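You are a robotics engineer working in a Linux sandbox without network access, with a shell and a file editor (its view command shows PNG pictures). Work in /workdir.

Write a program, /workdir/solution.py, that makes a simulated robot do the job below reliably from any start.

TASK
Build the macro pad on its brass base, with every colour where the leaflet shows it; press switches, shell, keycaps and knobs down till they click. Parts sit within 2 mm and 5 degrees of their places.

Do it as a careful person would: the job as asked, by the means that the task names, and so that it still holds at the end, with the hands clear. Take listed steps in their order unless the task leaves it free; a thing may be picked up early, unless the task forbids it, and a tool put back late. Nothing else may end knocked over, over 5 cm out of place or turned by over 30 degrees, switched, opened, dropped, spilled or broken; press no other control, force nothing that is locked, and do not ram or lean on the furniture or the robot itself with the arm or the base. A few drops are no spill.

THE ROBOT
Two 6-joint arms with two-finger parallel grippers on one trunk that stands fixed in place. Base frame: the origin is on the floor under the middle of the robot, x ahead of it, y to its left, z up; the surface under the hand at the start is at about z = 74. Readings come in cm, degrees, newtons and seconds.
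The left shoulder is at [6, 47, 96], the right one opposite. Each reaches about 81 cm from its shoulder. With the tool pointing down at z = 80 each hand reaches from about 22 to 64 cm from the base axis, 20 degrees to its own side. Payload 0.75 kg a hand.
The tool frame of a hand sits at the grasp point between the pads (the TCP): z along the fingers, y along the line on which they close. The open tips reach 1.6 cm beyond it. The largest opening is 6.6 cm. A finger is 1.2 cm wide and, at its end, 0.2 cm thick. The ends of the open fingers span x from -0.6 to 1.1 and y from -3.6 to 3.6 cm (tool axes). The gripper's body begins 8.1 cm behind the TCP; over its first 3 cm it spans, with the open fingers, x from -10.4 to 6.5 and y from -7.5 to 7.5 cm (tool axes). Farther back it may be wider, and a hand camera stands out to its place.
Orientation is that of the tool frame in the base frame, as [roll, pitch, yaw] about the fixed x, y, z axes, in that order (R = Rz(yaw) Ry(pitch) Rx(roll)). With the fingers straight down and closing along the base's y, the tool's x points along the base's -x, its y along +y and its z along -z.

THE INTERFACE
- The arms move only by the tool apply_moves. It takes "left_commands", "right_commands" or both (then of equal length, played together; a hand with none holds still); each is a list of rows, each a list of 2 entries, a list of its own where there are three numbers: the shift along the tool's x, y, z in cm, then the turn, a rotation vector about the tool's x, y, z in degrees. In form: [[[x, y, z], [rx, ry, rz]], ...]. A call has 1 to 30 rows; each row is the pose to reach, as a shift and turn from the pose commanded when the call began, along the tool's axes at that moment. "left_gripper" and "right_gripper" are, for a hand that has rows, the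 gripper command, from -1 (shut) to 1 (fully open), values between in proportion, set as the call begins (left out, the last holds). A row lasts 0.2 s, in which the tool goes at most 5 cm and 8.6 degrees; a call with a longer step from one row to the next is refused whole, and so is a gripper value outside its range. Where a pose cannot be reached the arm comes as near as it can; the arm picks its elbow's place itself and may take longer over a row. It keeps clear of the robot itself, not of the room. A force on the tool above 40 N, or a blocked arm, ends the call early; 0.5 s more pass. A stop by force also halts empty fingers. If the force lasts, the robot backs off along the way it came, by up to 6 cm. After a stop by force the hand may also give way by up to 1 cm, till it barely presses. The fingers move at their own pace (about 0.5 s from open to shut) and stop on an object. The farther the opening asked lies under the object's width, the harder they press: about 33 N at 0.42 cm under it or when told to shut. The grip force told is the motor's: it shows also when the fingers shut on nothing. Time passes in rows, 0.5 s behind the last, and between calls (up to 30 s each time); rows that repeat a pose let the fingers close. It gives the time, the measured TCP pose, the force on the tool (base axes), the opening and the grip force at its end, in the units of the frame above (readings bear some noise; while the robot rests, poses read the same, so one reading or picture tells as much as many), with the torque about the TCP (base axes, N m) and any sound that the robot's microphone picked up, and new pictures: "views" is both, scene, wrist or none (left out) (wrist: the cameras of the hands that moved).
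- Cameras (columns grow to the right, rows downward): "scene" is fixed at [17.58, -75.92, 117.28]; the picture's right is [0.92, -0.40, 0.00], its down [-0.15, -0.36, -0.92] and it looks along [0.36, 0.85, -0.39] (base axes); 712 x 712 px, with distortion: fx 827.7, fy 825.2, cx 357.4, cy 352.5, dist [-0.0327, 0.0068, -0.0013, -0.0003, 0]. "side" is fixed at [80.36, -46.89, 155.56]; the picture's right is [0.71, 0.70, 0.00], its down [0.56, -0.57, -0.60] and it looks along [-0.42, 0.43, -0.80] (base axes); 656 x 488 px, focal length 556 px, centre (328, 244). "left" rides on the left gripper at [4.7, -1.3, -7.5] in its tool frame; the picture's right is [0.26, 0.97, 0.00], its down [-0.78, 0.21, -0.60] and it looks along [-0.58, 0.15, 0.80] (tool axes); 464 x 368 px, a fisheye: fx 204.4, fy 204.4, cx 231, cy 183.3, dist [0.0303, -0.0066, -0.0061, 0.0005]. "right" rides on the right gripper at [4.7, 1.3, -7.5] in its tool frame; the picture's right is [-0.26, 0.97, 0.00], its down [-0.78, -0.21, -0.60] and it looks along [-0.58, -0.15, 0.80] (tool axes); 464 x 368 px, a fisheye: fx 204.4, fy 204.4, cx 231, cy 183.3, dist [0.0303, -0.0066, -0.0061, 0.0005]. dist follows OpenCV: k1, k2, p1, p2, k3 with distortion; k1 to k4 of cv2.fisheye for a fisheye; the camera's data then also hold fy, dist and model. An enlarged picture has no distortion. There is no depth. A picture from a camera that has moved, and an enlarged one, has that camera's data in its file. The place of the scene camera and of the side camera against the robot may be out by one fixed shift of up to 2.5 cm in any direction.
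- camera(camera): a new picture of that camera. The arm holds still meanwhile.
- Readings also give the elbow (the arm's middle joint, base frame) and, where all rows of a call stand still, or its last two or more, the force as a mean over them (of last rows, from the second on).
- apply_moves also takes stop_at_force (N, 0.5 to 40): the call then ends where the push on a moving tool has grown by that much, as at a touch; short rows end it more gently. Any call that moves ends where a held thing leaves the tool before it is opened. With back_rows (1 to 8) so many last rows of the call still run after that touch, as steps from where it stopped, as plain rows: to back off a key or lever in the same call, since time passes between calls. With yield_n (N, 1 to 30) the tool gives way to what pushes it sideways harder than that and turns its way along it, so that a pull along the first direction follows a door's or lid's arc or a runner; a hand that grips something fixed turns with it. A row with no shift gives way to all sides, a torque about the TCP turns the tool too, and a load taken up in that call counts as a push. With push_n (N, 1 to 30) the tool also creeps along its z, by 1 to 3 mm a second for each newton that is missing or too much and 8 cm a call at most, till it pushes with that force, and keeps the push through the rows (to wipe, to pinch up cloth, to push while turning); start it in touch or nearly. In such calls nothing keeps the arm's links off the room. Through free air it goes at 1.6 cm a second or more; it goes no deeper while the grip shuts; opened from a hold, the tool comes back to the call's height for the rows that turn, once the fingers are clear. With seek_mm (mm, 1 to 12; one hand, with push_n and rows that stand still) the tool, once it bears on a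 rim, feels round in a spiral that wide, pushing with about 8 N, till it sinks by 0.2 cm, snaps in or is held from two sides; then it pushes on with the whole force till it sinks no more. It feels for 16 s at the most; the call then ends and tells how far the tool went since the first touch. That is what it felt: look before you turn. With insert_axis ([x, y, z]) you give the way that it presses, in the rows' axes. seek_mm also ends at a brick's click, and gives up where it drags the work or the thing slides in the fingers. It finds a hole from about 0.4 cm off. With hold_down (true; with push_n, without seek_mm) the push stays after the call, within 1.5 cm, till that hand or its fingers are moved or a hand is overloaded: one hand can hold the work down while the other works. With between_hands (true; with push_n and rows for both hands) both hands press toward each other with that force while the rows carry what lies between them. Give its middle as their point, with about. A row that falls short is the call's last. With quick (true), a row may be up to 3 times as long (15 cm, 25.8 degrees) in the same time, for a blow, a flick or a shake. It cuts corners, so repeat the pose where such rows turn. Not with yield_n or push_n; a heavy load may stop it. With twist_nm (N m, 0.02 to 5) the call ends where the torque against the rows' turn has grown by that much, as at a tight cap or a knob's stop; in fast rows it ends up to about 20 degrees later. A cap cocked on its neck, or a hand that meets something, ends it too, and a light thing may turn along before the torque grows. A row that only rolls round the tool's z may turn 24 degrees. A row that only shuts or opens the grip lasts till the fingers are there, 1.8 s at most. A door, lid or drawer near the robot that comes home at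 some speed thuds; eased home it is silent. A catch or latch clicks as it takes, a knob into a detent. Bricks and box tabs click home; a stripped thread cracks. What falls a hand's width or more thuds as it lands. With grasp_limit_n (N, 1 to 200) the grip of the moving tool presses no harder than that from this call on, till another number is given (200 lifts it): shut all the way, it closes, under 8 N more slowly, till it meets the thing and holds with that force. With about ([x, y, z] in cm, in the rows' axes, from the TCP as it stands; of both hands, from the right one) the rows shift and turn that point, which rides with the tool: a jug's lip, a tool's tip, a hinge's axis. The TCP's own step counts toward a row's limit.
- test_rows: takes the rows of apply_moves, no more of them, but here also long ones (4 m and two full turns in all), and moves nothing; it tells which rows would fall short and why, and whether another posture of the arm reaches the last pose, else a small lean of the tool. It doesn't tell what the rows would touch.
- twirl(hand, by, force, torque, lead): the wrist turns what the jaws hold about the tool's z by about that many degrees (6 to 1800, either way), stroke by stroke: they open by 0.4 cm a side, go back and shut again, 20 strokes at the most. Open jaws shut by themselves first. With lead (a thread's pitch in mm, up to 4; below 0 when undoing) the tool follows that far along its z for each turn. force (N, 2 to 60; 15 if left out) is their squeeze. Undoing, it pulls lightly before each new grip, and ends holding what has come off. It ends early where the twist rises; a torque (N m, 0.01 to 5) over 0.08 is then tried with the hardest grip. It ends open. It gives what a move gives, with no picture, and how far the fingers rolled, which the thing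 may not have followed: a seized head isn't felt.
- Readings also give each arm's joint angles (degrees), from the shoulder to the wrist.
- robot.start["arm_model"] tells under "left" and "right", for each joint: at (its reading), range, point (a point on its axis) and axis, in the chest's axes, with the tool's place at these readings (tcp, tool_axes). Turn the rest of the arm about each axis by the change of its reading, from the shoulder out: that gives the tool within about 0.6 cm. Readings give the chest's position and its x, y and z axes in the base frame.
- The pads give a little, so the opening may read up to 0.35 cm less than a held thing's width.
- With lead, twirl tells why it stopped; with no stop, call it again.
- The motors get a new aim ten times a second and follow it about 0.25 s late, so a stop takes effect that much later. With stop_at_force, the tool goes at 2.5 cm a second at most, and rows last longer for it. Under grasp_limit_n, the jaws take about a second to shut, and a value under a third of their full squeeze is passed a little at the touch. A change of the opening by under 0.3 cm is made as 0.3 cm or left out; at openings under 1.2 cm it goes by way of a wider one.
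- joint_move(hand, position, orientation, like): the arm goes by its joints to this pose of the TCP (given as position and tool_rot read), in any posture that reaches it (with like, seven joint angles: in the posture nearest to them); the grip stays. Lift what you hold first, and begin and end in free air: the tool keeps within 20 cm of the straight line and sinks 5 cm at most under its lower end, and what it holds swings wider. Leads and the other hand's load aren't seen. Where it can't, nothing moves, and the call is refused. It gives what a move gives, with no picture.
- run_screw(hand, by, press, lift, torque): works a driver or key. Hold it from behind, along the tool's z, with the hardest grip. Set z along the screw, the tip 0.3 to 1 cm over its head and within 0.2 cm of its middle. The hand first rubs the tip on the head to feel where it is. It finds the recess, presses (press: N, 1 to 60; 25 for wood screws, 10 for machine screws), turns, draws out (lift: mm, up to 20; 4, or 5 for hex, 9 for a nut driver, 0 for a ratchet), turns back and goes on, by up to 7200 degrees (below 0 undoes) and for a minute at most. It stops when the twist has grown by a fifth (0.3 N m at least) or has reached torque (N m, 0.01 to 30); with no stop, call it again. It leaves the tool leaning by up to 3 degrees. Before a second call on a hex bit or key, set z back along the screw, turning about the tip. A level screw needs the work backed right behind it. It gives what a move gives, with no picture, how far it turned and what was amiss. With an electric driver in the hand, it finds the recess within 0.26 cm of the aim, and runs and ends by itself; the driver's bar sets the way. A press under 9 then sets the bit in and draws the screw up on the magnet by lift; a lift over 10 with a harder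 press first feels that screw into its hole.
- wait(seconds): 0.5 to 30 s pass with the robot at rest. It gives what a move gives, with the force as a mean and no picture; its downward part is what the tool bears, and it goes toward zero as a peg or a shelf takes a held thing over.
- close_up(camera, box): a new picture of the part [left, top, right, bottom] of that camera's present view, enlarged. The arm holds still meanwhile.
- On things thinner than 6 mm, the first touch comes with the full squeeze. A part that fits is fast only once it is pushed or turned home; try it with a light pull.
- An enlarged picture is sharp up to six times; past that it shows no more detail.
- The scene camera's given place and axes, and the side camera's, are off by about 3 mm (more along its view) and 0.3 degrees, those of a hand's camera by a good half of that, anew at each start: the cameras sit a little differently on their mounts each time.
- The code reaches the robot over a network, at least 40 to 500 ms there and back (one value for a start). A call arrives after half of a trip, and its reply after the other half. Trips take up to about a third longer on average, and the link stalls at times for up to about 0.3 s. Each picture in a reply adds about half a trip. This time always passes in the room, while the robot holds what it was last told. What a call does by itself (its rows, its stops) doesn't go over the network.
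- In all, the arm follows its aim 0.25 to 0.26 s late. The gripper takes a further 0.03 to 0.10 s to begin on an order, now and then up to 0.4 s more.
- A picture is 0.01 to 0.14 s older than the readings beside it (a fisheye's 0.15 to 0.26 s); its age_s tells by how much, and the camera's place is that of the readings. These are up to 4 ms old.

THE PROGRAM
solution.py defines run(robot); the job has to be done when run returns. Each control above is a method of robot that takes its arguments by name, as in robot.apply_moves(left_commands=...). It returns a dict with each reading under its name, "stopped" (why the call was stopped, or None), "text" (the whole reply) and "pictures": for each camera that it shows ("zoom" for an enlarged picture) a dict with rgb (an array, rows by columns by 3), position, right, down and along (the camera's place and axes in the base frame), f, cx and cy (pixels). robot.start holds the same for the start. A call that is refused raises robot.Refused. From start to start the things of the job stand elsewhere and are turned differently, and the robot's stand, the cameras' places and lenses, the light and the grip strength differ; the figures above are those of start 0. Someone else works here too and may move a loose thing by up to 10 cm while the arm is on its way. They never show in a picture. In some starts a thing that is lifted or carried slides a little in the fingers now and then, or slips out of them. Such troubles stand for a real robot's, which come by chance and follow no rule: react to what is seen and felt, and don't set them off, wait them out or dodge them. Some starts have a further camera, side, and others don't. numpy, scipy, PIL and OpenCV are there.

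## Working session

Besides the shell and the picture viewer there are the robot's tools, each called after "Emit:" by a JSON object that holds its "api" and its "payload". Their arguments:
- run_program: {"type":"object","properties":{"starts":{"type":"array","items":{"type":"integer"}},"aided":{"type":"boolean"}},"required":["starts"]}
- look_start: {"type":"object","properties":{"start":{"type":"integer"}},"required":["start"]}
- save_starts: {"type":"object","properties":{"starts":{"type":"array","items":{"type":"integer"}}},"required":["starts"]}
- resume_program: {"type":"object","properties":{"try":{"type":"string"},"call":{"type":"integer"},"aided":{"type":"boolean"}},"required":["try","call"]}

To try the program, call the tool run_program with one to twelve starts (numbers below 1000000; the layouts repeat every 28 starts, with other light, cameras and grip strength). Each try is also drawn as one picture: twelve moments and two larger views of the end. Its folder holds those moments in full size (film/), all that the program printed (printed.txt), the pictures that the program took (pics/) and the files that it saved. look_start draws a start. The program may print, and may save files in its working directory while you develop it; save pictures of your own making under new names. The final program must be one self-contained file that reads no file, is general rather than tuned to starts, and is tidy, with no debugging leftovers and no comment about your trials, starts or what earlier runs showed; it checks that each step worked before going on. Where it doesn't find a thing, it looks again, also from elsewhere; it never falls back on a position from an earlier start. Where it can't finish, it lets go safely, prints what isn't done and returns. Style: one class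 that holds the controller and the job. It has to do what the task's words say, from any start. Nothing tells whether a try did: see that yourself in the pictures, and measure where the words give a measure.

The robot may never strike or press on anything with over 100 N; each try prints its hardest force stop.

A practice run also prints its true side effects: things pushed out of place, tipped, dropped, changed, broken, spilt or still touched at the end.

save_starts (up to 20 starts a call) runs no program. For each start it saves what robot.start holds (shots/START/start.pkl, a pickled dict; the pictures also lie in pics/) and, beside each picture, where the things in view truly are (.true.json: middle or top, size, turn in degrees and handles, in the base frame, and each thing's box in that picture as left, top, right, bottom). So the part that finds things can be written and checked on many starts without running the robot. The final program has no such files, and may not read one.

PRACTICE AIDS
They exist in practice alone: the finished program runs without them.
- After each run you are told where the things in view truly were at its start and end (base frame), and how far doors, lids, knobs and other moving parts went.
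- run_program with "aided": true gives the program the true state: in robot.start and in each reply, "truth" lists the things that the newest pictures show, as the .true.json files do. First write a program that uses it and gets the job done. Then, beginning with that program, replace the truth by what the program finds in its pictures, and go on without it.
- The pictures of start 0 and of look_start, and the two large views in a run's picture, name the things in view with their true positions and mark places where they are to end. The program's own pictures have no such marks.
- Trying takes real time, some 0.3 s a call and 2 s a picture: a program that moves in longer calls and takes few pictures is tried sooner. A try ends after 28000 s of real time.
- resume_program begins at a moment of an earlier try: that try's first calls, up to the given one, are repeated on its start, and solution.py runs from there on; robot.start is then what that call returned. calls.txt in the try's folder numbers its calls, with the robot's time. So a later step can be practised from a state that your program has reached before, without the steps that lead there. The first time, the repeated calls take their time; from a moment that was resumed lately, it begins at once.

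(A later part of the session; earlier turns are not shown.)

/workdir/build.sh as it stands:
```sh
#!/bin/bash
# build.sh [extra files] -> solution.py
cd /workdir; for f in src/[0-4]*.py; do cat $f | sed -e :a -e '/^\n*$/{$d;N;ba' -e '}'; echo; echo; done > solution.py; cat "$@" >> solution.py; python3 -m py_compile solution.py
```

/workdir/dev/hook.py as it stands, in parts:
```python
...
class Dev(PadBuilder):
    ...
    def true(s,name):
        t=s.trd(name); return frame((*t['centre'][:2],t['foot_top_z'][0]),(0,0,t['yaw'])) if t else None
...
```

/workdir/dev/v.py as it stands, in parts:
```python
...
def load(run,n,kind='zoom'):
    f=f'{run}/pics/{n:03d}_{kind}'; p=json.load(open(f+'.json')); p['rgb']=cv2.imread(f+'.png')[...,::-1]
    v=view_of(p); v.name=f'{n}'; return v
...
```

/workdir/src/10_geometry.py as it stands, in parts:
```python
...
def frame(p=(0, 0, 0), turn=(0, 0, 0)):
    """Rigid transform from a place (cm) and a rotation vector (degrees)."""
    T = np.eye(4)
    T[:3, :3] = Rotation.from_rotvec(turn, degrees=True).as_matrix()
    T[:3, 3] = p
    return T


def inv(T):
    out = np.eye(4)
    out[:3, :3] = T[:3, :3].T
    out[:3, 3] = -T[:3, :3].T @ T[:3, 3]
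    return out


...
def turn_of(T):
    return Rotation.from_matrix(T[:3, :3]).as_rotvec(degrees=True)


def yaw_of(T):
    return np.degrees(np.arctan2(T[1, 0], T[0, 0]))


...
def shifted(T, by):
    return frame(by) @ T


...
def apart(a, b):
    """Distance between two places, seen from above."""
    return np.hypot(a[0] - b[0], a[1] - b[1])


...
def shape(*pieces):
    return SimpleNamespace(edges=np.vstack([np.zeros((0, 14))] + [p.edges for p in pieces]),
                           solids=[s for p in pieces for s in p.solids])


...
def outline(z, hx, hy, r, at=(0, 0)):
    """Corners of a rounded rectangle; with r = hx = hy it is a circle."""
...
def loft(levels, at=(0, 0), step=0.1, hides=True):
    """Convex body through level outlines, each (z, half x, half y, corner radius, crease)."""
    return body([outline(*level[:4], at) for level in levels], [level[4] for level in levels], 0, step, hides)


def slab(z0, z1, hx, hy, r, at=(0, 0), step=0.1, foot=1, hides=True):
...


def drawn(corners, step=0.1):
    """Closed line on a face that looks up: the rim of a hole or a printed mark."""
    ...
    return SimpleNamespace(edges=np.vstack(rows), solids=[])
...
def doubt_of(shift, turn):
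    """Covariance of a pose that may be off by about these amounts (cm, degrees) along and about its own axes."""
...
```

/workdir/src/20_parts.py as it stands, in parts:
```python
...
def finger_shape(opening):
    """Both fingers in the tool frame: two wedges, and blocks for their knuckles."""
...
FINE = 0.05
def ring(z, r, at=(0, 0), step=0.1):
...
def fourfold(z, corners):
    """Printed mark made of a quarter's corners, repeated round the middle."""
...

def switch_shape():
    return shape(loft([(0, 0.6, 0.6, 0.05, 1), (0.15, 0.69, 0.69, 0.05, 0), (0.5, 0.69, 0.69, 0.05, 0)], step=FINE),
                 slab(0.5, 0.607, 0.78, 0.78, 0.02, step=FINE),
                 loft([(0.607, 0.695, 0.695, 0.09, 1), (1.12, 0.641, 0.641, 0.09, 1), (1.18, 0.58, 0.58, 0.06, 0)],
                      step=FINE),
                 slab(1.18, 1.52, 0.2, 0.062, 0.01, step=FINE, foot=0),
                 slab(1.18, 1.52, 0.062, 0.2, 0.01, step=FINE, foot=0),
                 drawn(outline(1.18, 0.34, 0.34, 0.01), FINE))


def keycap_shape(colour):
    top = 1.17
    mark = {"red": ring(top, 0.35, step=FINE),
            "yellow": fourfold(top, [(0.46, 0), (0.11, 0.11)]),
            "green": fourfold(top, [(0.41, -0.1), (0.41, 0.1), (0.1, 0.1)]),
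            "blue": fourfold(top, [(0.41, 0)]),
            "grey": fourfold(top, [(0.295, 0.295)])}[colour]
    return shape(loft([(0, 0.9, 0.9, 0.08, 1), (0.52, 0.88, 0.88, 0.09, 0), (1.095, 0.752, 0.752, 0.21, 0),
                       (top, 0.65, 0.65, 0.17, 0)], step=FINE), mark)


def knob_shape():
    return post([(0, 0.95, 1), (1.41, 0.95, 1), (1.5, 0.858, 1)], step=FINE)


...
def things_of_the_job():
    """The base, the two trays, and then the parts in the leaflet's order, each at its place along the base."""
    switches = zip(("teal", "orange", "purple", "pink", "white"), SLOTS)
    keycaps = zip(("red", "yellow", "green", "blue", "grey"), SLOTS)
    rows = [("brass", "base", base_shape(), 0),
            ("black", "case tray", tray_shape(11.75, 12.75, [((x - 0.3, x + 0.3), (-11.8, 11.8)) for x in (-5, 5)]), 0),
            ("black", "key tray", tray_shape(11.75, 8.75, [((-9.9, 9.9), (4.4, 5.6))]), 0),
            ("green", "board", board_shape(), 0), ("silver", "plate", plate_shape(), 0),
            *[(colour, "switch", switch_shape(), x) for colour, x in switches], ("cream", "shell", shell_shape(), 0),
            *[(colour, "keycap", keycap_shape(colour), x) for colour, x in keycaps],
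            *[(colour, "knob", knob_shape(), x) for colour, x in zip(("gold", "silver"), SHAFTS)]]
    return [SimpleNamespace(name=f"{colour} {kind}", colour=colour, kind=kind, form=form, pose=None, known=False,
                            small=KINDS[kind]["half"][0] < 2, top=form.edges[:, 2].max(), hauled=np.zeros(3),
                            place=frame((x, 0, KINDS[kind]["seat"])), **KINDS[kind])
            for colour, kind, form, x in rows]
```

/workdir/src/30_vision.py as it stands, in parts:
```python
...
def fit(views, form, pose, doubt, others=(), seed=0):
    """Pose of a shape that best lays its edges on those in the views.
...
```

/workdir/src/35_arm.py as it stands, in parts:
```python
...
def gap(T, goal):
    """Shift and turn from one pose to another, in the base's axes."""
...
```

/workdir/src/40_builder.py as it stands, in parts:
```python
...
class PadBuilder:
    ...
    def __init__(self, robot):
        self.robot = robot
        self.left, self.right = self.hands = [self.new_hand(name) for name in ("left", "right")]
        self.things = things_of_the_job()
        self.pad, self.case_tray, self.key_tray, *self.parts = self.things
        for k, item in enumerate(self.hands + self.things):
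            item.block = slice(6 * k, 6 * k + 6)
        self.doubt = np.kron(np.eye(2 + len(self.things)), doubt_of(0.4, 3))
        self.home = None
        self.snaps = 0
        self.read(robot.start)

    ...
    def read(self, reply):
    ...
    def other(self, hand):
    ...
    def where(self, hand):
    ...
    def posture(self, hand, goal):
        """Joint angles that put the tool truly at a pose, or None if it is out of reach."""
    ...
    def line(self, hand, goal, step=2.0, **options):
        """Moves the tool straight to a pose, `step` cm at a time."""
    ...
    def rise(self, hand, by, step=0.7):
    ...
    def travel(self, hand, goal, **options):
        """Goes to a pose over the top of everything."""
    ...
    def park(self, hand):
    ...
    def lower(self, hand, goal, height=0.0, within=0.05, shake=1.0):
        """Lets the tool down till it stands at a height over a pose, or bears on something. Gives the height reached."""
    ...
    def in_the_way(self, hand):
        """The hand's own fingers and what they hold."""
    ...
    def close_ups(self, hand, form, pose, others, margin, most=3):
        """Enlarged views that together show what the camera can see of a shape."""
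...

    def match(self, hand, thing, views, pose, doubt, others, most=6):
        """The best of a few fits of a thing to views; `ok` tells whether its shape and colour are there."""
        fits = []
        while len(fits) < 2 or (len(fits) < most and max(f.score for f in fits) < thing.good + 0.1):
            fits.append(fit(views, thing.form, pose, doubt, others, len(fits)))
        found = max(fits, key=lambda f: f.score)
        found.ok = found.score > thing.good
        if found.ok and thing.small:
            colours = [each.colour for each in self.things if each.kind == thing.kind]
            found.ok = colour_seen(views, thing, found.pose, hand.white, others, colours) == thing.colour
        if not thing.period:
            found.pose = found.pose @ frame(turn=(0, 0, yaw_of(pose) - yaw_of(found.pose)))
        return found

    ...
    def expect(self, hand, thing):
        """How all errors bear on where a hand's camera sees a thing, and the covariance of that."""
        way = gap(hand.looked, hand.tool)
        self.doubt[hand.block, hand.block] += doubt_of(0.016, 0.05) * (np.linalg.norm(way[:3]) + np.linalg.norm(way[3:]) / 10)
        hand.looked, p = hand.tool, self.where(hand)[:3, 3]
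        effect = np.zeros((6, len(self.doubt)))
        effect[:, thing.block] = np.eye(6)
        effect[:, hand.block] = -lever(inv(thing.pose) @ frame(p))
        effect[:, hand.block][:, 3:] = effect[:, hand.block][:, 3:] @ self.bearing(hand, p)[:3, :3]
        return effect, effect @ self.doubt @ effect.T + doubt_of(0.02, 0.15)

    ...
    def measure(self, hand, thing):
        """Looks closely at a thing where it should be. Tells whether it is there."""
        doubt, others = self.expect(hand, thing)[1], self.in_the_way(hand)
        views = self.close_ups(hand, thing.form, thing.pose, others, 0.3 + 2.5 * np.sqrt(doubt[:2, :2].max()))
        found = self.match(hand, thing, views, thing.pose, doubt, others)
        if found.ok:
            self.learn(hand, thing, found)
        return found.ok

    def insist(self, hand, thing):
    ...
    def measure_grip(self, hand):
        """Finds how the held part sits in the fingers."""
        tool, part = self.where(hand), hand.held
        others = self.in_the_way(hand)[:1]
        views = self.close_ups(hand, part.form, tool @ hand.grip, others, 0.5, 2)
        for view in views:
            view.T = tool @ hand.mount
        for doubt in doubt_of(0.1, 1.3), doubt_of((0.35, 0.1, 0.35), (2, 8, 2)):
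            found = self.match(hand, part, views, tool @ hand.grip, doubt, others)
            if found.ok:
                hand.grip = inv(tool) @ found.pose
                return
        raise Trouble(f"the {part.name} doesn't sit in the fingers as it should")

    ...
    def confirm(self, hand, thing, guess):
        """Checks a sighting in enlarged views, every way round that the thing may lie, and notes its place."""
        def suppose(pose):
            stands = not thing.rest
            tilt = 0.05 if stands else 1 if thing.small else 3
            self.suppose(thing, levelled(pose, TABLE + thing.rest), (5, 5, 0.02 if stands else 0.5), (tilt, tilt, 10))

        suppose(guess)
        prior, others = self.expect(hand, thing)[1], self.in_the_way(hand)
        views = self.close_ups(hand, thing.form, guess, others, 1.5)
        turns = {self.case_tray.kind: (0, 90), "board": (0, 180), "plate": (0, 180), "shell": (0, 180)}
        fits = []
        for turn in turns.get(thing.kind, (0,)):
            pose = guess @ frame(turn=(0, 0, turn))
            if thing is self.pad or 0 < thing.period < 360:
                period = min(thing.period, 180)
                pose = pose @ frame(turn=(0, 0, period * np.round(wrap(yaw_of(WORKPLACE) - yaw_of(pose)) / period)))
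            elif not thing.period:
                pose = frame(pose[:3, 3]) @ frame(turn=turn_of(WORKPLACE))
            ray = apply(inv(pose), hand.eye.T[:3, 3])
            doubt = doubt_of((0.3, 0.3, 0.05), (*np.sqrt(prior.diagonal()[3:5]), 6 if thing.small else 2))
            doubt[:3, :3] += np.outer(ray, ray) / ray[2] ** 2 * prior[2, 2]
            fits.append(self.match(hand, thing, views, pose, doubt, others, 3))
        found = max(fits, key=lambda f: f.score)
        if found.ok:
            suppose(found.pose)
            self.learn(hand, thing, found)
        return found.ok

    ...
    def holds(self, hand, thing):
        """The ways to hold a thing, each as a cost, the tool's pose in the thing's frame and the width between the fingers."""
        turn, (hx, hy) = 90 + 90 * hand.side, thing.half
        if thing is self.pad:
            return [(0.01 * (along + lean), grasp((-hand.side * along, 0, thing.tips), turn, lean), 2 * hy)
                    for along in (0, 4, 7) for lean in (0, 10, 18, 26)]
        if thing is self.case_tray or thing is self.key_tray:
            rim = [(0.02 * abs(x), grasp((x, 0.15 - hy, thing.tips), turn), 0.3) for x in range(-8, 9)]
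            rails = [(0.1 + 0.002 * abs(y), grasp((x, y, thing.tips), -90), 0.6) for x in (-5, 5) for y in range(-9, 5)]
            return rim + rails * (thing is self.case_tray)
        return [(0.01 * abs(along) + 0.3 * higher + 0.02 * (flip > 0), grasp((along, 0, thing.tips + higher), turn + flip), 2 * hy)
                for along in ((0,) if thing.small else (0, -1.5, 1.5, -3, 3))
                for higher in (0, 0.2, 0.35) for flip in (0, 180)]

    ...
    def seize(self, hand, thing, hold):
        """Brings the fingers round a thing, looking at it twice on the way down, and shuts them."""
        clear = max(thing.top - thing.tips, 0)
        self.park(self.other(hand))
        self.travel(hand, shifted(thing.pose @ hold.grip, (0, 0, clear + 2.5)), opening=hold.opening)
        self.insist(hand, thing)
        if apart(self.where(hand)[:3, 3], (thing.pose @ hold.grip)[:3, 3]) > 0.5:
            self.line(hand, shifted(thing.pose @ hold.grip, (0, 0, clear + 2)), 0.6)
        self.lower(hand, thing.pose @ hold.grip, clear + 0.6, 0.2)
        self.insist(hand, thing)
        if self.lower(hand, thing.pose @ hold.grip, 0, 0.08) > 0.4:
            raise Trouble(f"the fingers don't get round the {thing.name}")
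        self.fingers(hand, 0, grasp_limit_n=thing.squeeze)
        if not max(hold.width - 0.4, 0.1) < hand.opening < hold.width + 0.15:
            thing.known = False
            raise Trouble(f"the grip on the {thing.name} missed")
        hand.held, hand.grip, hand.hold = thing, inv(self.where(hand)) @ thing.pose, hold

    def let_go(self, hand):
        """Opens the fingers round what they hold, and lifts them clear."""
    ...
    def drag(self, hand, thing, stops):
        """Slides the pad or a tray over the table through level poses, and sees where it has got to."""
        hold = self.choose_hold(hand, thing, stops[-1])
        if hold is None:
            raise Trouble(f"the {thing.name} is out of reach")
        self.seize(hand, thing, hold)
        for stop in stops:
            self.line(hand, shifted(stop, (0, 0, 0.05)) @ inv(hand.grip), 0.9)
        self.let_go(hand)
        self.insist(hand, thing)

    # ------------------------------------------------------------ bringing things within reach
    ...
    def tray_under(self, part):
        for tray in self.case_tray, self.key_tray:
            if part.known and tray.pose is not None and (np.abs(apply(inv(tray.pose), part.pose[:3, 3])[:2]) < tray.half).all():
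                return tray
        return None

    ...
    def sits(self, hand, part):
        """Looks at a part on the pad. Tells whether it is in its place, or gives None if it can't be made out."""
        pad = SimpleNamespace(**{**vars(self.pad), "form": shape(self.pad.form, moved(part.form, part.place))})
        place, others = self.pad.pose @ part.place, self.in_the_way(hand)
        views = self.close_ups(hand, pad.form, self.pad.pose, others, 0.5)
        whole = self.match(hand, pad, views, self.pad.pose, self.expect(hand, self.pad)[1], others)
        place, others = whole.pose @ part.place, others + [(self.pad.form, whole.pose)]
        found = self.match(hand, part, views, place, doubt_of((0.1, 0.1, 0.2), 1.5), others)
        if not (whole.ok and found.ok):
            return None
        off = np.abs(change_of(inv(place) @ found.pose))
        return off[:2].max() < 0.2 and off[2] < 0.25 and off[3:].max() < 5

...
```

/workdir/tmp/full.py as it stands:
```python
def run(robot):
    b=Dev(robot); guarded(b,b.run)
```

```bash
cd /workdir && cat dev/v.py; cat vv.sh; cat mont.py; cat last.sh
```

```text
import glob,json,os,sys,pickle,time
sys.path.insert(0,'/workdir')
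for _f in sorted(glob.glob('/workdir/src/[0-3]*.py')): exec(compile(open(_f).read(),_f,'exec'))
from mont import mont
np.set_printoptions(precision=2,suppress=True,linewidth=200)
def load(run,n,kind='zoom'):
    f=f'{run}/pics/{n:03d}_{kind}'; p=json.load(open(f+'.json')); p['rgb']=cv2.imread(f+'.png')[...,::-1]
    v=view_of(p); v.name=f'{n}'; return v
def draw(v,items,others=(),k=2,crop=None):
    im=cv2.resize(v.rgb[...,::-1],None,fx=k,fy=k,interpolation=cv2.INTER_CUBIC); allp=[]
    for i,(form,pose) in enumerate(items):
        s=seen_edges(v,form,pose,list(others)+[it for j,it in enumerate(items) if j!=i],3.0)
        for p in s.pixels: cv2.circle(im,tuple(np.round(((p+.5)*k-.5)*16).astype(int)),12,[(0,0,255),(255,0,255),(255,255,0)][i%3],-1,cv2.LINE_AA,4)
        allp.append(s.pixels)
    allp=np.vstack(allp)
    if crop is not None and len(allp):
        c=(allp.min(0)+allp.max(0))/2*k; w=int(((allp.max(0)-allp.min(0)).max()/2+crop)*k)
        im=cv2.getRectSubPix(im,(2*w,2*w),tuple(np.round(c)+.5))
    return im
def ortho(v,pose,z,hx,hy,k=50,c=(0,0)):
    xs=np.arange(-hx,hx,1/k)+c[0]; ys=np.arange(hy,-hy,-1/k)+c[1]
    X=np.stack(list(np.meshgrid(xs,ys))+[np.full((len(ys),len(xs)),z)],-1)
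    return sample(v.rgb[...,::-1].copy(),project(v,apply(inv(v.T)@pose,X)))
def bundle(make,th,sd,groups,iters=8,reach=5,show=True,blur0=2.5):
    """make(th dict, tag)->form ; groups: list of dict(views=[(view,tag,others)], pose, doubt)"""
    th=dict(th); keys=list(sd); th0=np.array([th[k] for k in keys]); n=len(keys)
    for g in groups: g.setdefault('guess',g['pose'])
    for it in range(iters):
        cache={}
        def forms(tag):
            if tag not in cache:
                f0=make(th,tag); D=[]
                for k in keys:
                    for eps in (2e-5,-2e-5):
                        f1=make({**th,k:th[k]+eps},tag)
                        if f1.edges.shape==f0.edges.shape: break
                    D.append((f1.edges[:,:3]-f0.edges[:,:3])/eps if f1.edges.shape==f0.edges.shape else 0*f0.edges[:,:3])
                cache[tag]=(f0,np.stack(D,-1))
            return cache[tag]
        N=n+6*len(groups); H=np.zeros((N,N)); b=np.zeros(N); sc=[]
        w=1/np.array([sd[k] for k in keys])**2; H[:n,:n]=np.diag(w); b[:n]=w*(th0-[th[k] for k in keys])
        blur=max(.8,blur0*.75**it)
        for gi,g in enumerate(groups):
            sl=slice(n+6*gi,n+6*gi+6); B=np.linalg.inv(g['doubt']); back=inv(g['pose'])@g['guess']
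            H[sl,sl]+=B; b[sl]+=B@np.r_[back[:3,3],turn_of(back)]; ss=[]
            for v,tag,others in g['views']:
                f0,D=forms(tag); s=seen_edges(v,f0,g['pose'],others,3.)
                if not len(s.rows): continue
                pl,st=edge_peaks(v,s,int(reach+2*blur),4); like=st*np.exp(-.5*(pl/blur)**2); sh=like/(like.sum(1,keepdims=True)+.15)
                aim=(sh*pl).sum(1)/(sh.sum(1)+1e-9); pull=sh.sum(1)*s.weight
                A=np.zeros((len(aim),N)); A[:,sl]=s.move; A[:,:n]=np.einsum('ni,nik->nk',s.move[:,:3],D[s.rows])
                H+=(A.T*pull)@A; b+=A.T@(pull*aim); ss.append(like.max(1))
            sc.append(np.concatenate(ss).mean() if ss else 0)
        d=np.linalg.solve(H,b)
        for i,k in enumerate(keys): th[k]+=d[i]
        for gi,g in enumerate(groups): g['pose']=g['pose']@frame(d[n+6*gi:n+6*gi+3],d[n+6*gi+3:n+6*gi+6])
    S=np.sqrt(np.diag(np.linalg.inv(H)))
    if show: print({k:(round(float(th[k]),3),round(float(S[i]),3)) for i,k in enumerate(keys)}); print('scores',np.array(sc))
    return th
def logof(run):
    L=pickle.load(open(run+'/log.pkl','rb')); files={}
    for f in sorted(glob.glob(run+'/pics/*.json')):
        if 'true' in f: continue
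        kind=f.split('_')[-1][:-5]; files.setdefault(kind,[]).append(int(os.path.basename(f).split('_')[0]))
    return L,files
def zooms(run):
    L,files=logof(run); out={}; ids=iter(files['zoom']); r=L[0][2]
    for name,k,rr,cmd in L:
        if 'left_position' in rr: r=rr
        if name=='close_up': out[next(ids)]=(k['camera'],r)
    return out
#!/usr/bin/env python3
# vv.sh cols width n1 n2 ... : montage of overlay pictures of the newest run (or $RUN)
import sys,os,glob,cv2
sys.path.insert(0,'/workdir'); from mont import mont
d=os.environ.get('RUN') or sorted(glob.glob('/workdir/runs/*'))[-1]; ims=[];lab=[]
for n in sys.argv[3:]:
    for f in glob.glob(f'{d}/v{int(n):03d}_*'):
        im=cv2.imread(f); w=im.shape[0]
        for k in range(max(1,im.shape[1]//w)): ims.append(im[:,k*w:(k+1)*w]); lab.append(n)
cv2.imwrite('/workdir/tmp/a.png',mont(ims,int(sys.argv[1]),int(sys.argv[2]),lab))
#!/usr/bin/env python3
"""mont.py out cols width files..."""
import sys,cv2,numpy as np,os
def mont(ims,cols,w,labels=None):
    ims=[cv2.resize(i,(w,int(i.shape[0]*w/i.shape[1])),interpolation=cv2.INTER_AREA if i.shape[1]>w else cv2.INTER_CUBIC) for i in ims]
    h=max(i.shape[0] for i in ims); rows=-(-len(ims)//cols)
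    o=np.zeros((rows*h,cols*w,3),np.uint8)
    for k,i in enumerate(ims):
        o[k//cols*h:k//cols*h+i.shape[0],k%cols*w:k%cols*w+w]=i
        if labels: cv2.putText(o,labels[k],(k%cols*w+3,k//cols*h+14),0,.45,(0,255,255),1)
    return o
if __name__=='__main__':
    fs=[f for f in sys.argv[4:] if os.path.exists(f)]
    if os.path.exists(sys.argv[1]): os.remove(sys.argv[1])
    cv2.imwrite(sys.argv[1],mont([cv2.imread(f) for f in fs],int(sys.argv[2]),int(sys.argv[3]),[os.path.basename(f)[:-4] for f in fs]))
#!/bin/bash
# last.sh [tail n] : prints of the newest run
d=$(ls -d /workdir/runs/* | tail -1); tail -n ${1:-60} $d/printed.txt | cut -c1-230
```

```bash
cd /workdir && ls runs/032_start117/pics | head -30; ls runs/032_start117/pics | wc -l; python3 -c "
import pickle
exec(open('dev/v.py').read())
for n in (1,2,10,23,25):
    d=pickle.load(open(f'runs/032_start117/f{n:03d}.pkl','rb')); print(n,[v['index'] for v in d['views']],d['ctx'],d['name'],np.sqrt(d['doubt'].diagonal()))
"; du -sh runs; df -h /workdir | tail -1
```

```text
000_left.json
000_left.png
000_right.json
000_right.png
000_scene.json
000_scene.png
000_side.json
000_side.png
003_zoom.json
003_zoom.png
007_zoom.json
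007_zoom.png
010_left.json
010_left.png
011_zoom.json
011_zoom.png
014_left.json
014_left.png
015_zoom.json
015_zoom.png
016_zoom.json
016_zoom.png
019_left.json
019_left.png
020_zoom.json
020_zoom.png
021_zoom.json
021_zoom.png
022_zoom.json
022_zoom.png
108
1 [4] confirm brass base [0.31 0.45 0.63 3.01 3.01 2.  ]
2 [6, 7] confirm black case tray [0.3  0.3  0.12 0.6  0.49 2.  ]
10 [14, 15] confirm black key tray [0.3  0.37 0.53 3.01 3.01 2.  ]
23 [29, 30] measure brass base [0.41 0.33 0.13 0.41 0.46 0.5 ]
25 [33, 34] measure brass base [0.25 0.16 0.11 0.44 0.41 0.35]
1022M	runs
/dev/vda        252G  2.6G   79G   4% /
```

```bash
cd /workdir && cat > dev/rf.py <<'EOF'
exec(open('/workdir/dev/v.py').read())
import re
_P={}
def picfiles(run):
    if run not in _P:
        fs=[f for f in sorted(glob.glob(run+'/pics/*.png'),key=lambda f:int(os.path.basename(f).split('_')[0])) if not os.path.basename(f).startswith('000')]
        m=re.findall(r'END .* pics (\d+)',open(run+'/log.txt').read())
        _P[run]=fs[-int(m[0]):] if m else fs
    return _P[run]
def TH(): return {t.name:t for t in things_of_the_job()}
THINGS=TH()
def shot(run,n):
    run=run if '/' in run else glob.glob(f'/workdir/runs/{run}*')[0]
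    d=SimpleNamespace(**pickle.load(open(f'{run}/f{n:03d}.pkl','rb')))
    d.views=[SimpleNamespace(**v,rgb=np.ascontiguousarray(cv2.imread(picfiles(run)[v['index']-1])[...,::-1]),slopes=None) for v in d.views]
    d.thing=THINGS[d.name]; d.form=d.form or d.thing.form
    forms=[finger_shape(max(d.opening-.1,0))]
    if d.held and d.ctx!='measure_grip': forms.append(THINGS[d.held].form)
    d.others=list(zip(forms,d.others)); d.n=n
    return d
def shots(run,pred):
    run=run if '/' in run else glob.glob(f'/workdir/runs/{run}*')[0]
    for f in sorted(glob.glob(run+'/f???.pkl')):
        d=pickle.load(open(f,'rb'))
        if pred(d): yield shot(run,int(f[-7:-4]))
def p6(T): return np.r_[T[:3,3],turn_of(T@frame(turn=(0,0,-yaw_of(T))))[:2],yaw_of(T)]
EOF
cat > tmp/r1.py <<'EOF'
exec(open('/workdir/dev/rf.py').read())
for n in (23,25,27):
    d=shot('032_start117',n)
    for sc in (1,2,3):
        fs=[fit(d.views,d.form,d.pose,d.doubt*sc**2,d.others,s) for s in range(4)]
        print(n,sc,[f'{f.score:.2f}' for f in fs],gap(d.pose,max(fs,key=lambda f:f.score).pose))
EOF
python3 tmp/r1.py
```

```text
23 1 ['0.45', '0.45', '0.45', '0.45'] [-0.3   0.48  0.3  -1.37 -0.25  0.08]
23 2 ['0.67', '0.67', '0.67', '0.67'] [-0.23  0.96  0.27 -1.77 -2.32  0.12]
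23 3 ['0.67', '0.67', '0.67', '0.67'] [-0.23  0.95  0.27 -1.79 -2.42  0.12]
25 1 ['0.48', '0.48', '0.48', '0.48'] [-0.13  0.16  0.   -0.97 -0.69 -0.19]
25 2 ['0.66', '0.66', '0.66', '0.66'] [-0.09  0.52  0.04 -1.93 -1.24 -0.21]
25 3 ['0.66', '0.66', '0.66', '0.66'] [-0.09  0.52  0.04 -1.94 -1.31 -0.21]
27 1 ['0.48', '0.48', '0.48', '0.48'] [-0.05  0.25 -0.   -1.19 -0.54 -0.36]
27 2 ['0.67', '0.67', '0.67', '0.67'] [-0.01  0.61  0.04 -2.16 -1.08 -0.37]
27 3 ['0.67', '0.67', '0.67', '0.67'] [-0.01  0.6   0.03 -2.17 -1.14 -0.37]
```

```bash
cd /workdir && python3 - <<'EOF'
import re
p='src/40_builder.py'; s=open(p).read()
def rep(a,b):
    global s
    assert s.count(a)==1,(s.count(a),a); s=s.replace(a,b)
rep('''        while len(fits) < 2 or (len(fits) < most and max(f.score for f in fits) < thing.good + 0.1):''',
    '''        while not fits or (len(fits) < most and max(f.score for f in fits) < thing.good + 0.15):''')
rep('''others, most=6):
        """The best''','''others, most=3):
        """The best''')
rep('''        self.doubt[hand.block, hand.block] += doubt_of(0.016, 0.05) * (np.linalg.norm(way[:3]) + np.linalg.norm(way[3:]) / 10)
''','''        way = np.linalg.norm(way[:3]) + np.linalg.norm(way[3:5]) + abs(way[5]) / 10
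        self.doubt[hand.block, hand.block] += doubt_of(0.018, 0.08) * way
''')
rep('''        doubt, others = self.expect(hand, thing)[1], self.in_the_way(hand)
        views = self.close_ups(hand, thing.form, thing.pose, others, 0.3 + 2.5 * np.sqrt(doubt[:2, :2].max()))
        found = self.match(hand, thing, views, thing.pose, doubt, others)
        if found.ok:
''','''        (effect, doubt), others = self.expect(hand, thing), self.in_the_way(hand)
        views = self.close_ups(hand, thing.form, thing.pose, others, 0.5 + 2.5 * np.sqrt(doubt[:2, :2].max()))
        found = self.match(hand, thing, views, thing.pose, doubt, others)
        surprise = np.zeros_like(self.doubt)
        surprise[hand.block, hand.block] = doubt_of(0.15, 0.8)
        surprise[thing.block, thing.block] = doubt_of((0.5, 0.5, 0), (0, 0, 2))
        wide = self.match(hand, thing, views, thing.pose, doubt + effect @ surprise @ effect.T, others)
        if wide.ok and wide.score > found.score + 0.04:
            found = wide
            self.doubt += surprise
        if found.ok:
''')
rep('''        clear = max(thing.top - thing.tips, 0)
        self.park(self.other(hand))
        self.travel(hand, shifted(thing.pose @ hold.grip, (0, 0, clear + 2.5)), opening=hold.opening)
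        self.insist(hand, thing)
''','''        clear, tray = max(thing.top - thing.tips, 0), thing in self.trays
        self.park(self.other(hand))
        self.travel(hand, shifted(thing.pose @ hold.grip, (0, 0, clear + 2.5 + 6 * tray)), opening=hold.opening)
        self.doubt[thing.block, thing.block] += doubt_of((0.2, 0.2, 0), (0, 0, 0.5))
        self.insist(hand, thing)
''')
rep('''        if apart(self.where(hand)[:3, 3], (thing.pose @ hold.grip)[:3, 3]) > 0.5:
            self.line(hand, shifted(thing.pose @ hold.grip, (0, 0, clear + 2)), 0.6)
        self.lower(hand, thing.pose @ hold.grip, clear + 0.6, 0.2)
        self.insist(hand, thing)
''','''        if tray or apart(self.where(hand)[:3, 3], (thing.pose @ hold.grip)[:3, 3]) > 0.5:
            self.line(hand, shifted(thing.pose @ hold.grip, (0, 0, clear + 2)), 0.6)
        self.lower(hand, thing.pose @ hold.grip, clear + 0.6, 0.2)
        if not tray:
            self.insist(hand, thing)
''')
rep('''        self.let_go(hand)
        self.insist(hand, thing)
''','''        beyond = shifted(stop, (*gap(self.where(hand) @ hand.grip, stop)[:2], 0.05)) @ inv(hand.grip)
        if self.posture(hand, beyond) is not None:
            self.line(hand, beyond, 0.5)
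        self.let_go(hand)
        if thing in self.trays:
            self.rise(hand, 6, 1.5)
        self.insist(hand, thing)
''')
rep('''        self.pad, self.case_tray, self.key_tray, *self.parts = self.things
''','''        self.pad, self.case_tray, self.key_tray, *self.parts = self.things
        self.trays = self.case_tray, self.key_tray
''')
s=s.replace('for tray in self.case_tray, self.key_tray:','for tray in self.trays:').replace('if thing is self.case_tray or thing is self.key_tray:','if thing in self.trays:')
rep('''        place, others = self.pad.pose @ part.place, self.in_the_way(hand)
''','''        others = self.in_the_way(hand)
''')
rep('hand, thing, views, pose, doubt, others, 3))','hand, thing, views, pose, doubt, others))')
open(p,'w').write(s)

p='src/20_parts.py'; s=open(p).read()
rep('''    return [SimpleNamespace(name=f"{colour} {kind}",''','''    return [SimpleNamespace(name=f"{colour} {kind}",''')
open(p,'w').write(s)
EOF
python3 - <<'EOF'
from types import SimpleNamespace as S
import numpy as np
a=S(name='a',x=np.zeros(3)); b=S(name='b',x=np.zeros(3))
print(a in (b,a), b in (a,))
EOF
python3 -c "
import json
d=json.load(open('/workdir/shots/0/pics/000_scene.true.json')) if False else None
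"; ls shots/0 shots/0/pics; python3 -c "
import json
for t in json.load(open('/workdir/shots/0/pics/000_scene.true.json'))['things']: print({k:v for k,v in t.items() if k!='box'})" | cut -c1-220 | head -30
```

```text
True False
shots/0:
pics
start.pkl

shots/0/pics:
000_left.json
000_left.png
000_left.true.json
000_right.json
000_right.png
000_right.true.json
000_scene.json
000_scene.png
000_scene.true.json
000_side.json
000_side.png
000_side.true.json
{'name': 'green pad board', 'centre': [55.0, 26.5, 76.4], 'size': [17.2, 4.2, 2.4], 'yaw': -90.0, 'tilt': 0, 'foot_top_z': [75.2, 77.5]}
{'name': 'silver pad plate', 'centre': [63.1, 26.5, 75.4], 'size': [17.2, 4.2, 0.5], 'yaw': -90.0, 'tilt': 0, 'foot_top_z': [75.2, 75.7]}
{'name': 'cream pad shell', 'centre': [43.0, 28.6, 76.2], 'size': [18.2, 5.2, 1.6], 'yaw': 95.0, 'tilt': 3, 'foot_top_z': [75.2, 77.1]}
{'name': 'teal pad switch', 'centre': [55.8, -31.2, 75.8], 'size': [1.6, 1.6, 1.8], 'yaw': -90.0, 'tilt': 0, 'foot_top_z': [74.9, 76.7]}
{'name': 'orange pad switch', 'centre': [55.8, -18.6, 75.8], 'size': [1.6, 1.6, 1.8], 'yaw': -90.0, 'tilt': 0, 'foot_top_z': [74.9, 76.7]}
{'name': 'purple pad switch', 'centre': [55.8, -35.4, 75.8], 'size': [1.6, 1.6, 1.8], 'yaw': -90.0, 'tilt': 0, 'foot_top_z': [74.9, 76.7]}
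{'name': 'pink pad switch', 'centre': [55.8, -22.8, 75.8], 'size': [1.6, 1.6, 1.8], 'yaw': -90.0, 'tilt': 0, 'foot_top_z': [74.9, 76.7]}
{'name': 'white pad switch', 'centre': [55.8, -27.0, 75.8], 'size': [1.6, 1.6, 1.8], 'yaw': -90.0, 'tilt': 0, 'foot_top_z': [74.9, 76.7]}
{'name': 'red pad keycap', 'centre': [50.8, -22.6, 75.0], 'size': [1.8, 1.8, 1.2], 'yaw': -90.0, 'tilt': 0, 'foot_top_z': [74.4, 75.5]}
{'name': 'yellow pad keycap', 'centre': [50.8, -35.8, 75.0], 'size': [1.8, 1.8, 1.2], 'yaw': -90.0, 'tilt': 0, 'foot_top_z': [74.4, 75.5]}
{'name': 'green pad keycap', 'centre': [50.8, -27.0, 75.0], 'size': [1.8, 1.8, 1.2], 'yaw': -90.0, 'tilt': 0, 'foot_top_z': [74.4, 75.5]}
{'name': 'blue pad keycap', 'centre': [50.8, -18.2, 75.0], 'size': [1.8, 1.8, 1.2], 'yaw': -90.0, 'tilt': 0, 'foot_top_z': [74.4, 75.5]}
{'name': 'grey pad keycap', 'centre': [50.8, -31.4, 75.0], 'size': [1.8, 1.8, 1.2], 'yaw': -90.0, 'tilt': 0, 'foot_top_z': [74.4, 75.5]}
{'name': 'gold pad knob', 'centre': [45.8, -30.5, 75.1], 'size': [1.9, 1.9, 1.5], 'yaw': -90.0, 'tilt': 0, 'foot_top_z': [74.4, 75.9]}
{'name': 'silver pad knob', 'centre': [45.8, -23.5, 75.1], 'size': [1.9, 1.9, 1.5], 'yaw': -90.0, 'tilt': 0, 'foot_top_z': [74.4, 75.9]}
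{'name': 'black key parts tray', 'centre': [50.8, -27.0, 74.7], 'size': [23.5, 17.5, 1.4], 'yaw': -90.0, 'tilt': 0, 'foot_top_z': [74.0, 75.4]}
```

```bash
cd /workdir && cat > tmp/r2.py <<'EOF'
exec(open('/workdir/dev/rf.py').read())
def scaled(form,k):
    e=form.edges.copy(); e[:,:3]*=k
    return SimpleNamespace(edges=e,solids=[SimpleNamespace(planes=s.planes*[1,1,1,k],middle=s.middle*k,radius=s.radius*k) for s in form.solids])
def tr(t,top): return frame((*t['centre'][:2],t['foot_top_z'][1]-top),(0,0,t['yaw']))
out={}
for run in sys.argv[1:]:
  for run in sorted(glob.glob(f'/workdir/runs/{run}*')):
    L=[pickle.load(open(f,'rb')) for f in sorted(glob.glob(run+'/f???.pkl'))]
    for i,d in enumerate(L[:-1]):
        if d['ctx']=='measure_grip' and L[i+1]['ctx']=='measure' and L[i+1]['name']=='brass base' and d['found'].ok and L[i+1]['found'].ok:
            s=shot(run,i+1); pad=L[i+1]; row=[]
            tp=tr(s.true,s.thing.top); tb=frame((*pad['true']['centre'][:2],74),(0,0,pad['true']['yaw']))
            for k in (1,1.02):
                f=fit(s.views,scaled(s.form,k),s.found.pose,doubt_of(.3,1.3),s.others)
                e=(inv(pad['found'].pose)@f.pose)[:3,3]-(inv(tb)@tp)[:3,3]; row+=[*e,f.score]
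            row+=[*((inv(pad['found'].pose)@s.found.pose)[:3,3]-(inv(tb)@tp)[:3,3])]
            out.setdefault(s.thing.kind,[]).append(row)
for k,v in out.items(): print(k,len(v),np.mean(v,0),np.std(v,0))
EOF
python3 tmp/r2.py 032_start122
```

```text
board 2 [-0.01 -0.09 -0.15  0.79  0.07 -0.07 -0.33  0.79 -0.01 -0.09 -0.15] [0.02 0.04 0.01 0.   0.02 0.04 0.01 0.   0.02 0.04 0.01]
plate 2 [-0.01 -0.03 -0.13  0.81  0.07 -0.   -0.3   0.81 -0.01 -0.03 -0.13] [0.04 0.01 0.04 0.01 0.04 0.01 0.04 0.01 0.04 0.01 0.04]
switch 12 [-0.1  -0.12 -0.02  0.47 -0.18 -0.1  -0.21  0.48 -0.09 -0.12 -0.02] [0.04 0.04 0.03 0.03 0.04 0.04 0.03 0.04 0.04 0.04 0.04]
shell 1 [-0.15 -0.02 -0.26  0.76 -0.07  0.   -0.46  0.77 -0.15 -0.02 -0.26] [0. 0. 0. 0. 0. 0. 0. 0. 0. 0. 0.]
keycap 5 [ 0.02  0.12  0.35  0.79 -0.06  0.14  0.17  0.79  0.02  0.12  0.35] [0.15 0.17 0.23 0.04 0.15 0.17 0.23 0.04 0.15 0.17 0.23]
base 7 [ 0.02  0.22  0.15  0.58 -0.07  0.19 -0.14  0.59  0.02  0.23  0.15] [0.08 0.15 0.09 0.05 0.1  0.15 0.09 0.05 0.08 0.14 0.09]
knob 2 [ 0.08 -0.09 -0.01  0.57 -0.01 -0.07 -0.2   0.58  0.08 -0.09 -0.01] [0.   0.02 0.01 0.03 0.   0.02 0.01 0.03 0.   0.02 0.01]
```

```bash
cd /workdir && python3 - <<'EOF'
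s=open('tmp/r2.py').read()
s=s.replace("L=[pickle.load(open(f,'rb')) for f in sorted(glob.glob(run+'/f???.pkl'))]","F=sorted(glob.glob(run+'/f???.pkl')); L=[pickle.load(open(f,'rb')) for f in F]").replace("shot(run,i+1)","shot(run,int(F[i][-7:-4]))")
open('tmp/r2.py','w').write(s)
EOF
python3 tmp/r2.py 032_start122
```

```text
board 2 [-0.01 -0.09 -0.15  0.79  0.07 -0.07 -0.33  0.79 -0.01 -0.09 -0.15] [0.02 0.04 0.01 0.   0.02 0.04 0.01 0.   0.02 0.04 0.01]
plate 2 [-0.01 -0.03 -0.13  0.81  0.07 -0.   -0.3   0.81 -0.01 -0.03 -0.13] [0.04 0.01 0.04 0.01 0.04 0.01 0.04 0.01 0.04 0.01 0.04]
switch 12 [-0.1  -0.12 -0.02  0.47 -0.18 -0.1  -0.21  0.48 -0.09 -0.12 -0.02] [0.04 0.04 0.03 0.03 0.04 0.04 0.03 0.04 0.04 0.04 0.04]
shell 1 [-0.15 -0.02 -0.26  0.76 -0.07  0.   -0.46  0.77 -0.15 -0.02 -0.26] [0. 0. 0. 0. 0. 0. 0. 0. 0. 0. 0.]
keycap 10 [-0.1  -0.05 -0.    0.79 -0.19 -0.03 -0.19  0.79 -0.1  -0.05 -0.  ] [0.04 0.03 0.04 0.03 0.04 0.03 0.04 0.03 0.04 0.03 0.04]
knob 4 [-0.15 -0.06 -0.17  0.58 -0.24 -0.04 -0.36  0.59 -0.15 -0.06 -0.17] [0.01 0.02 0.06 0.03 0.   0.02 0.06 0.03 0.01 0.02 0.06]
```

```bash
cd /workdir && python3 - <<'EOF'
def rep(a,b):
    global s
    assert s.count(a)==1,(s.count(a),a); s=s.replace(a,b)
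p='src/20_parts.py'; s=open(p).read()
a=s.index('def switch_shape'); b=s.index('def knob_shape')
s=s[:a]+'''def switch_shape():
    return shape(loft([(0, 0.609, 0.609, 0.05, 1), (0.152, 0.7, 0.7, 0.05, 0), (0.507, 0.7, 0.7, 0.05, 0)], step=FINE),
                 slab(0.507, 0.616, 0.792, 0.792, 0.02, step=FINE),
                 loft([(0.616, 0.705, 0.705, 0.09, 1), (1.137, 0.651, 0.651, 0.09, 1), (1.198, 0.589, 0.589, 0.06, 0)],
                      step=FINE),
                 slab(1.198, 1.543, 0.203, 0.063, 0.01, step=FINE, foot=0),
                 slab(1.198, 1.543, 0.063, 0.203, 0.01, step=FINE, foot=0),
                 drawn(outline(1.198, 0.345, 0.345, 0.01), FINE))


def keycap_shape(colour):
    top = 1.188
    mark = {"red": ring(top, 0.355, step=FINE),
            "yellow": fourfold(top, [(0.467, 0), (0.112, 0.112)]),
            "green": fourfold(top, [(0.416, -0.1), (0.416, 0.1), (0.1, 0.1)]),
            "blue": fourfold(top, [(0.416, 0)]),
            "grey": fourfold(top, [(0.3, 0.3)])}[colour]
    return shape(loft([(0, 0.913, 0.913, 0.08, 1), (0.528, 0.893, 0.893, 0.09, 0), (1.111, 0.763, 0.763, 0.21, 0),
                       (top, 0.66, 0.66, 0.17, 0)], step=FINE), mark)


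'''+s[b:]
open(p,'w').write(s)
EOF
./build.sh dev/hook.py tmp/full.py
```

```text
(no output)
```

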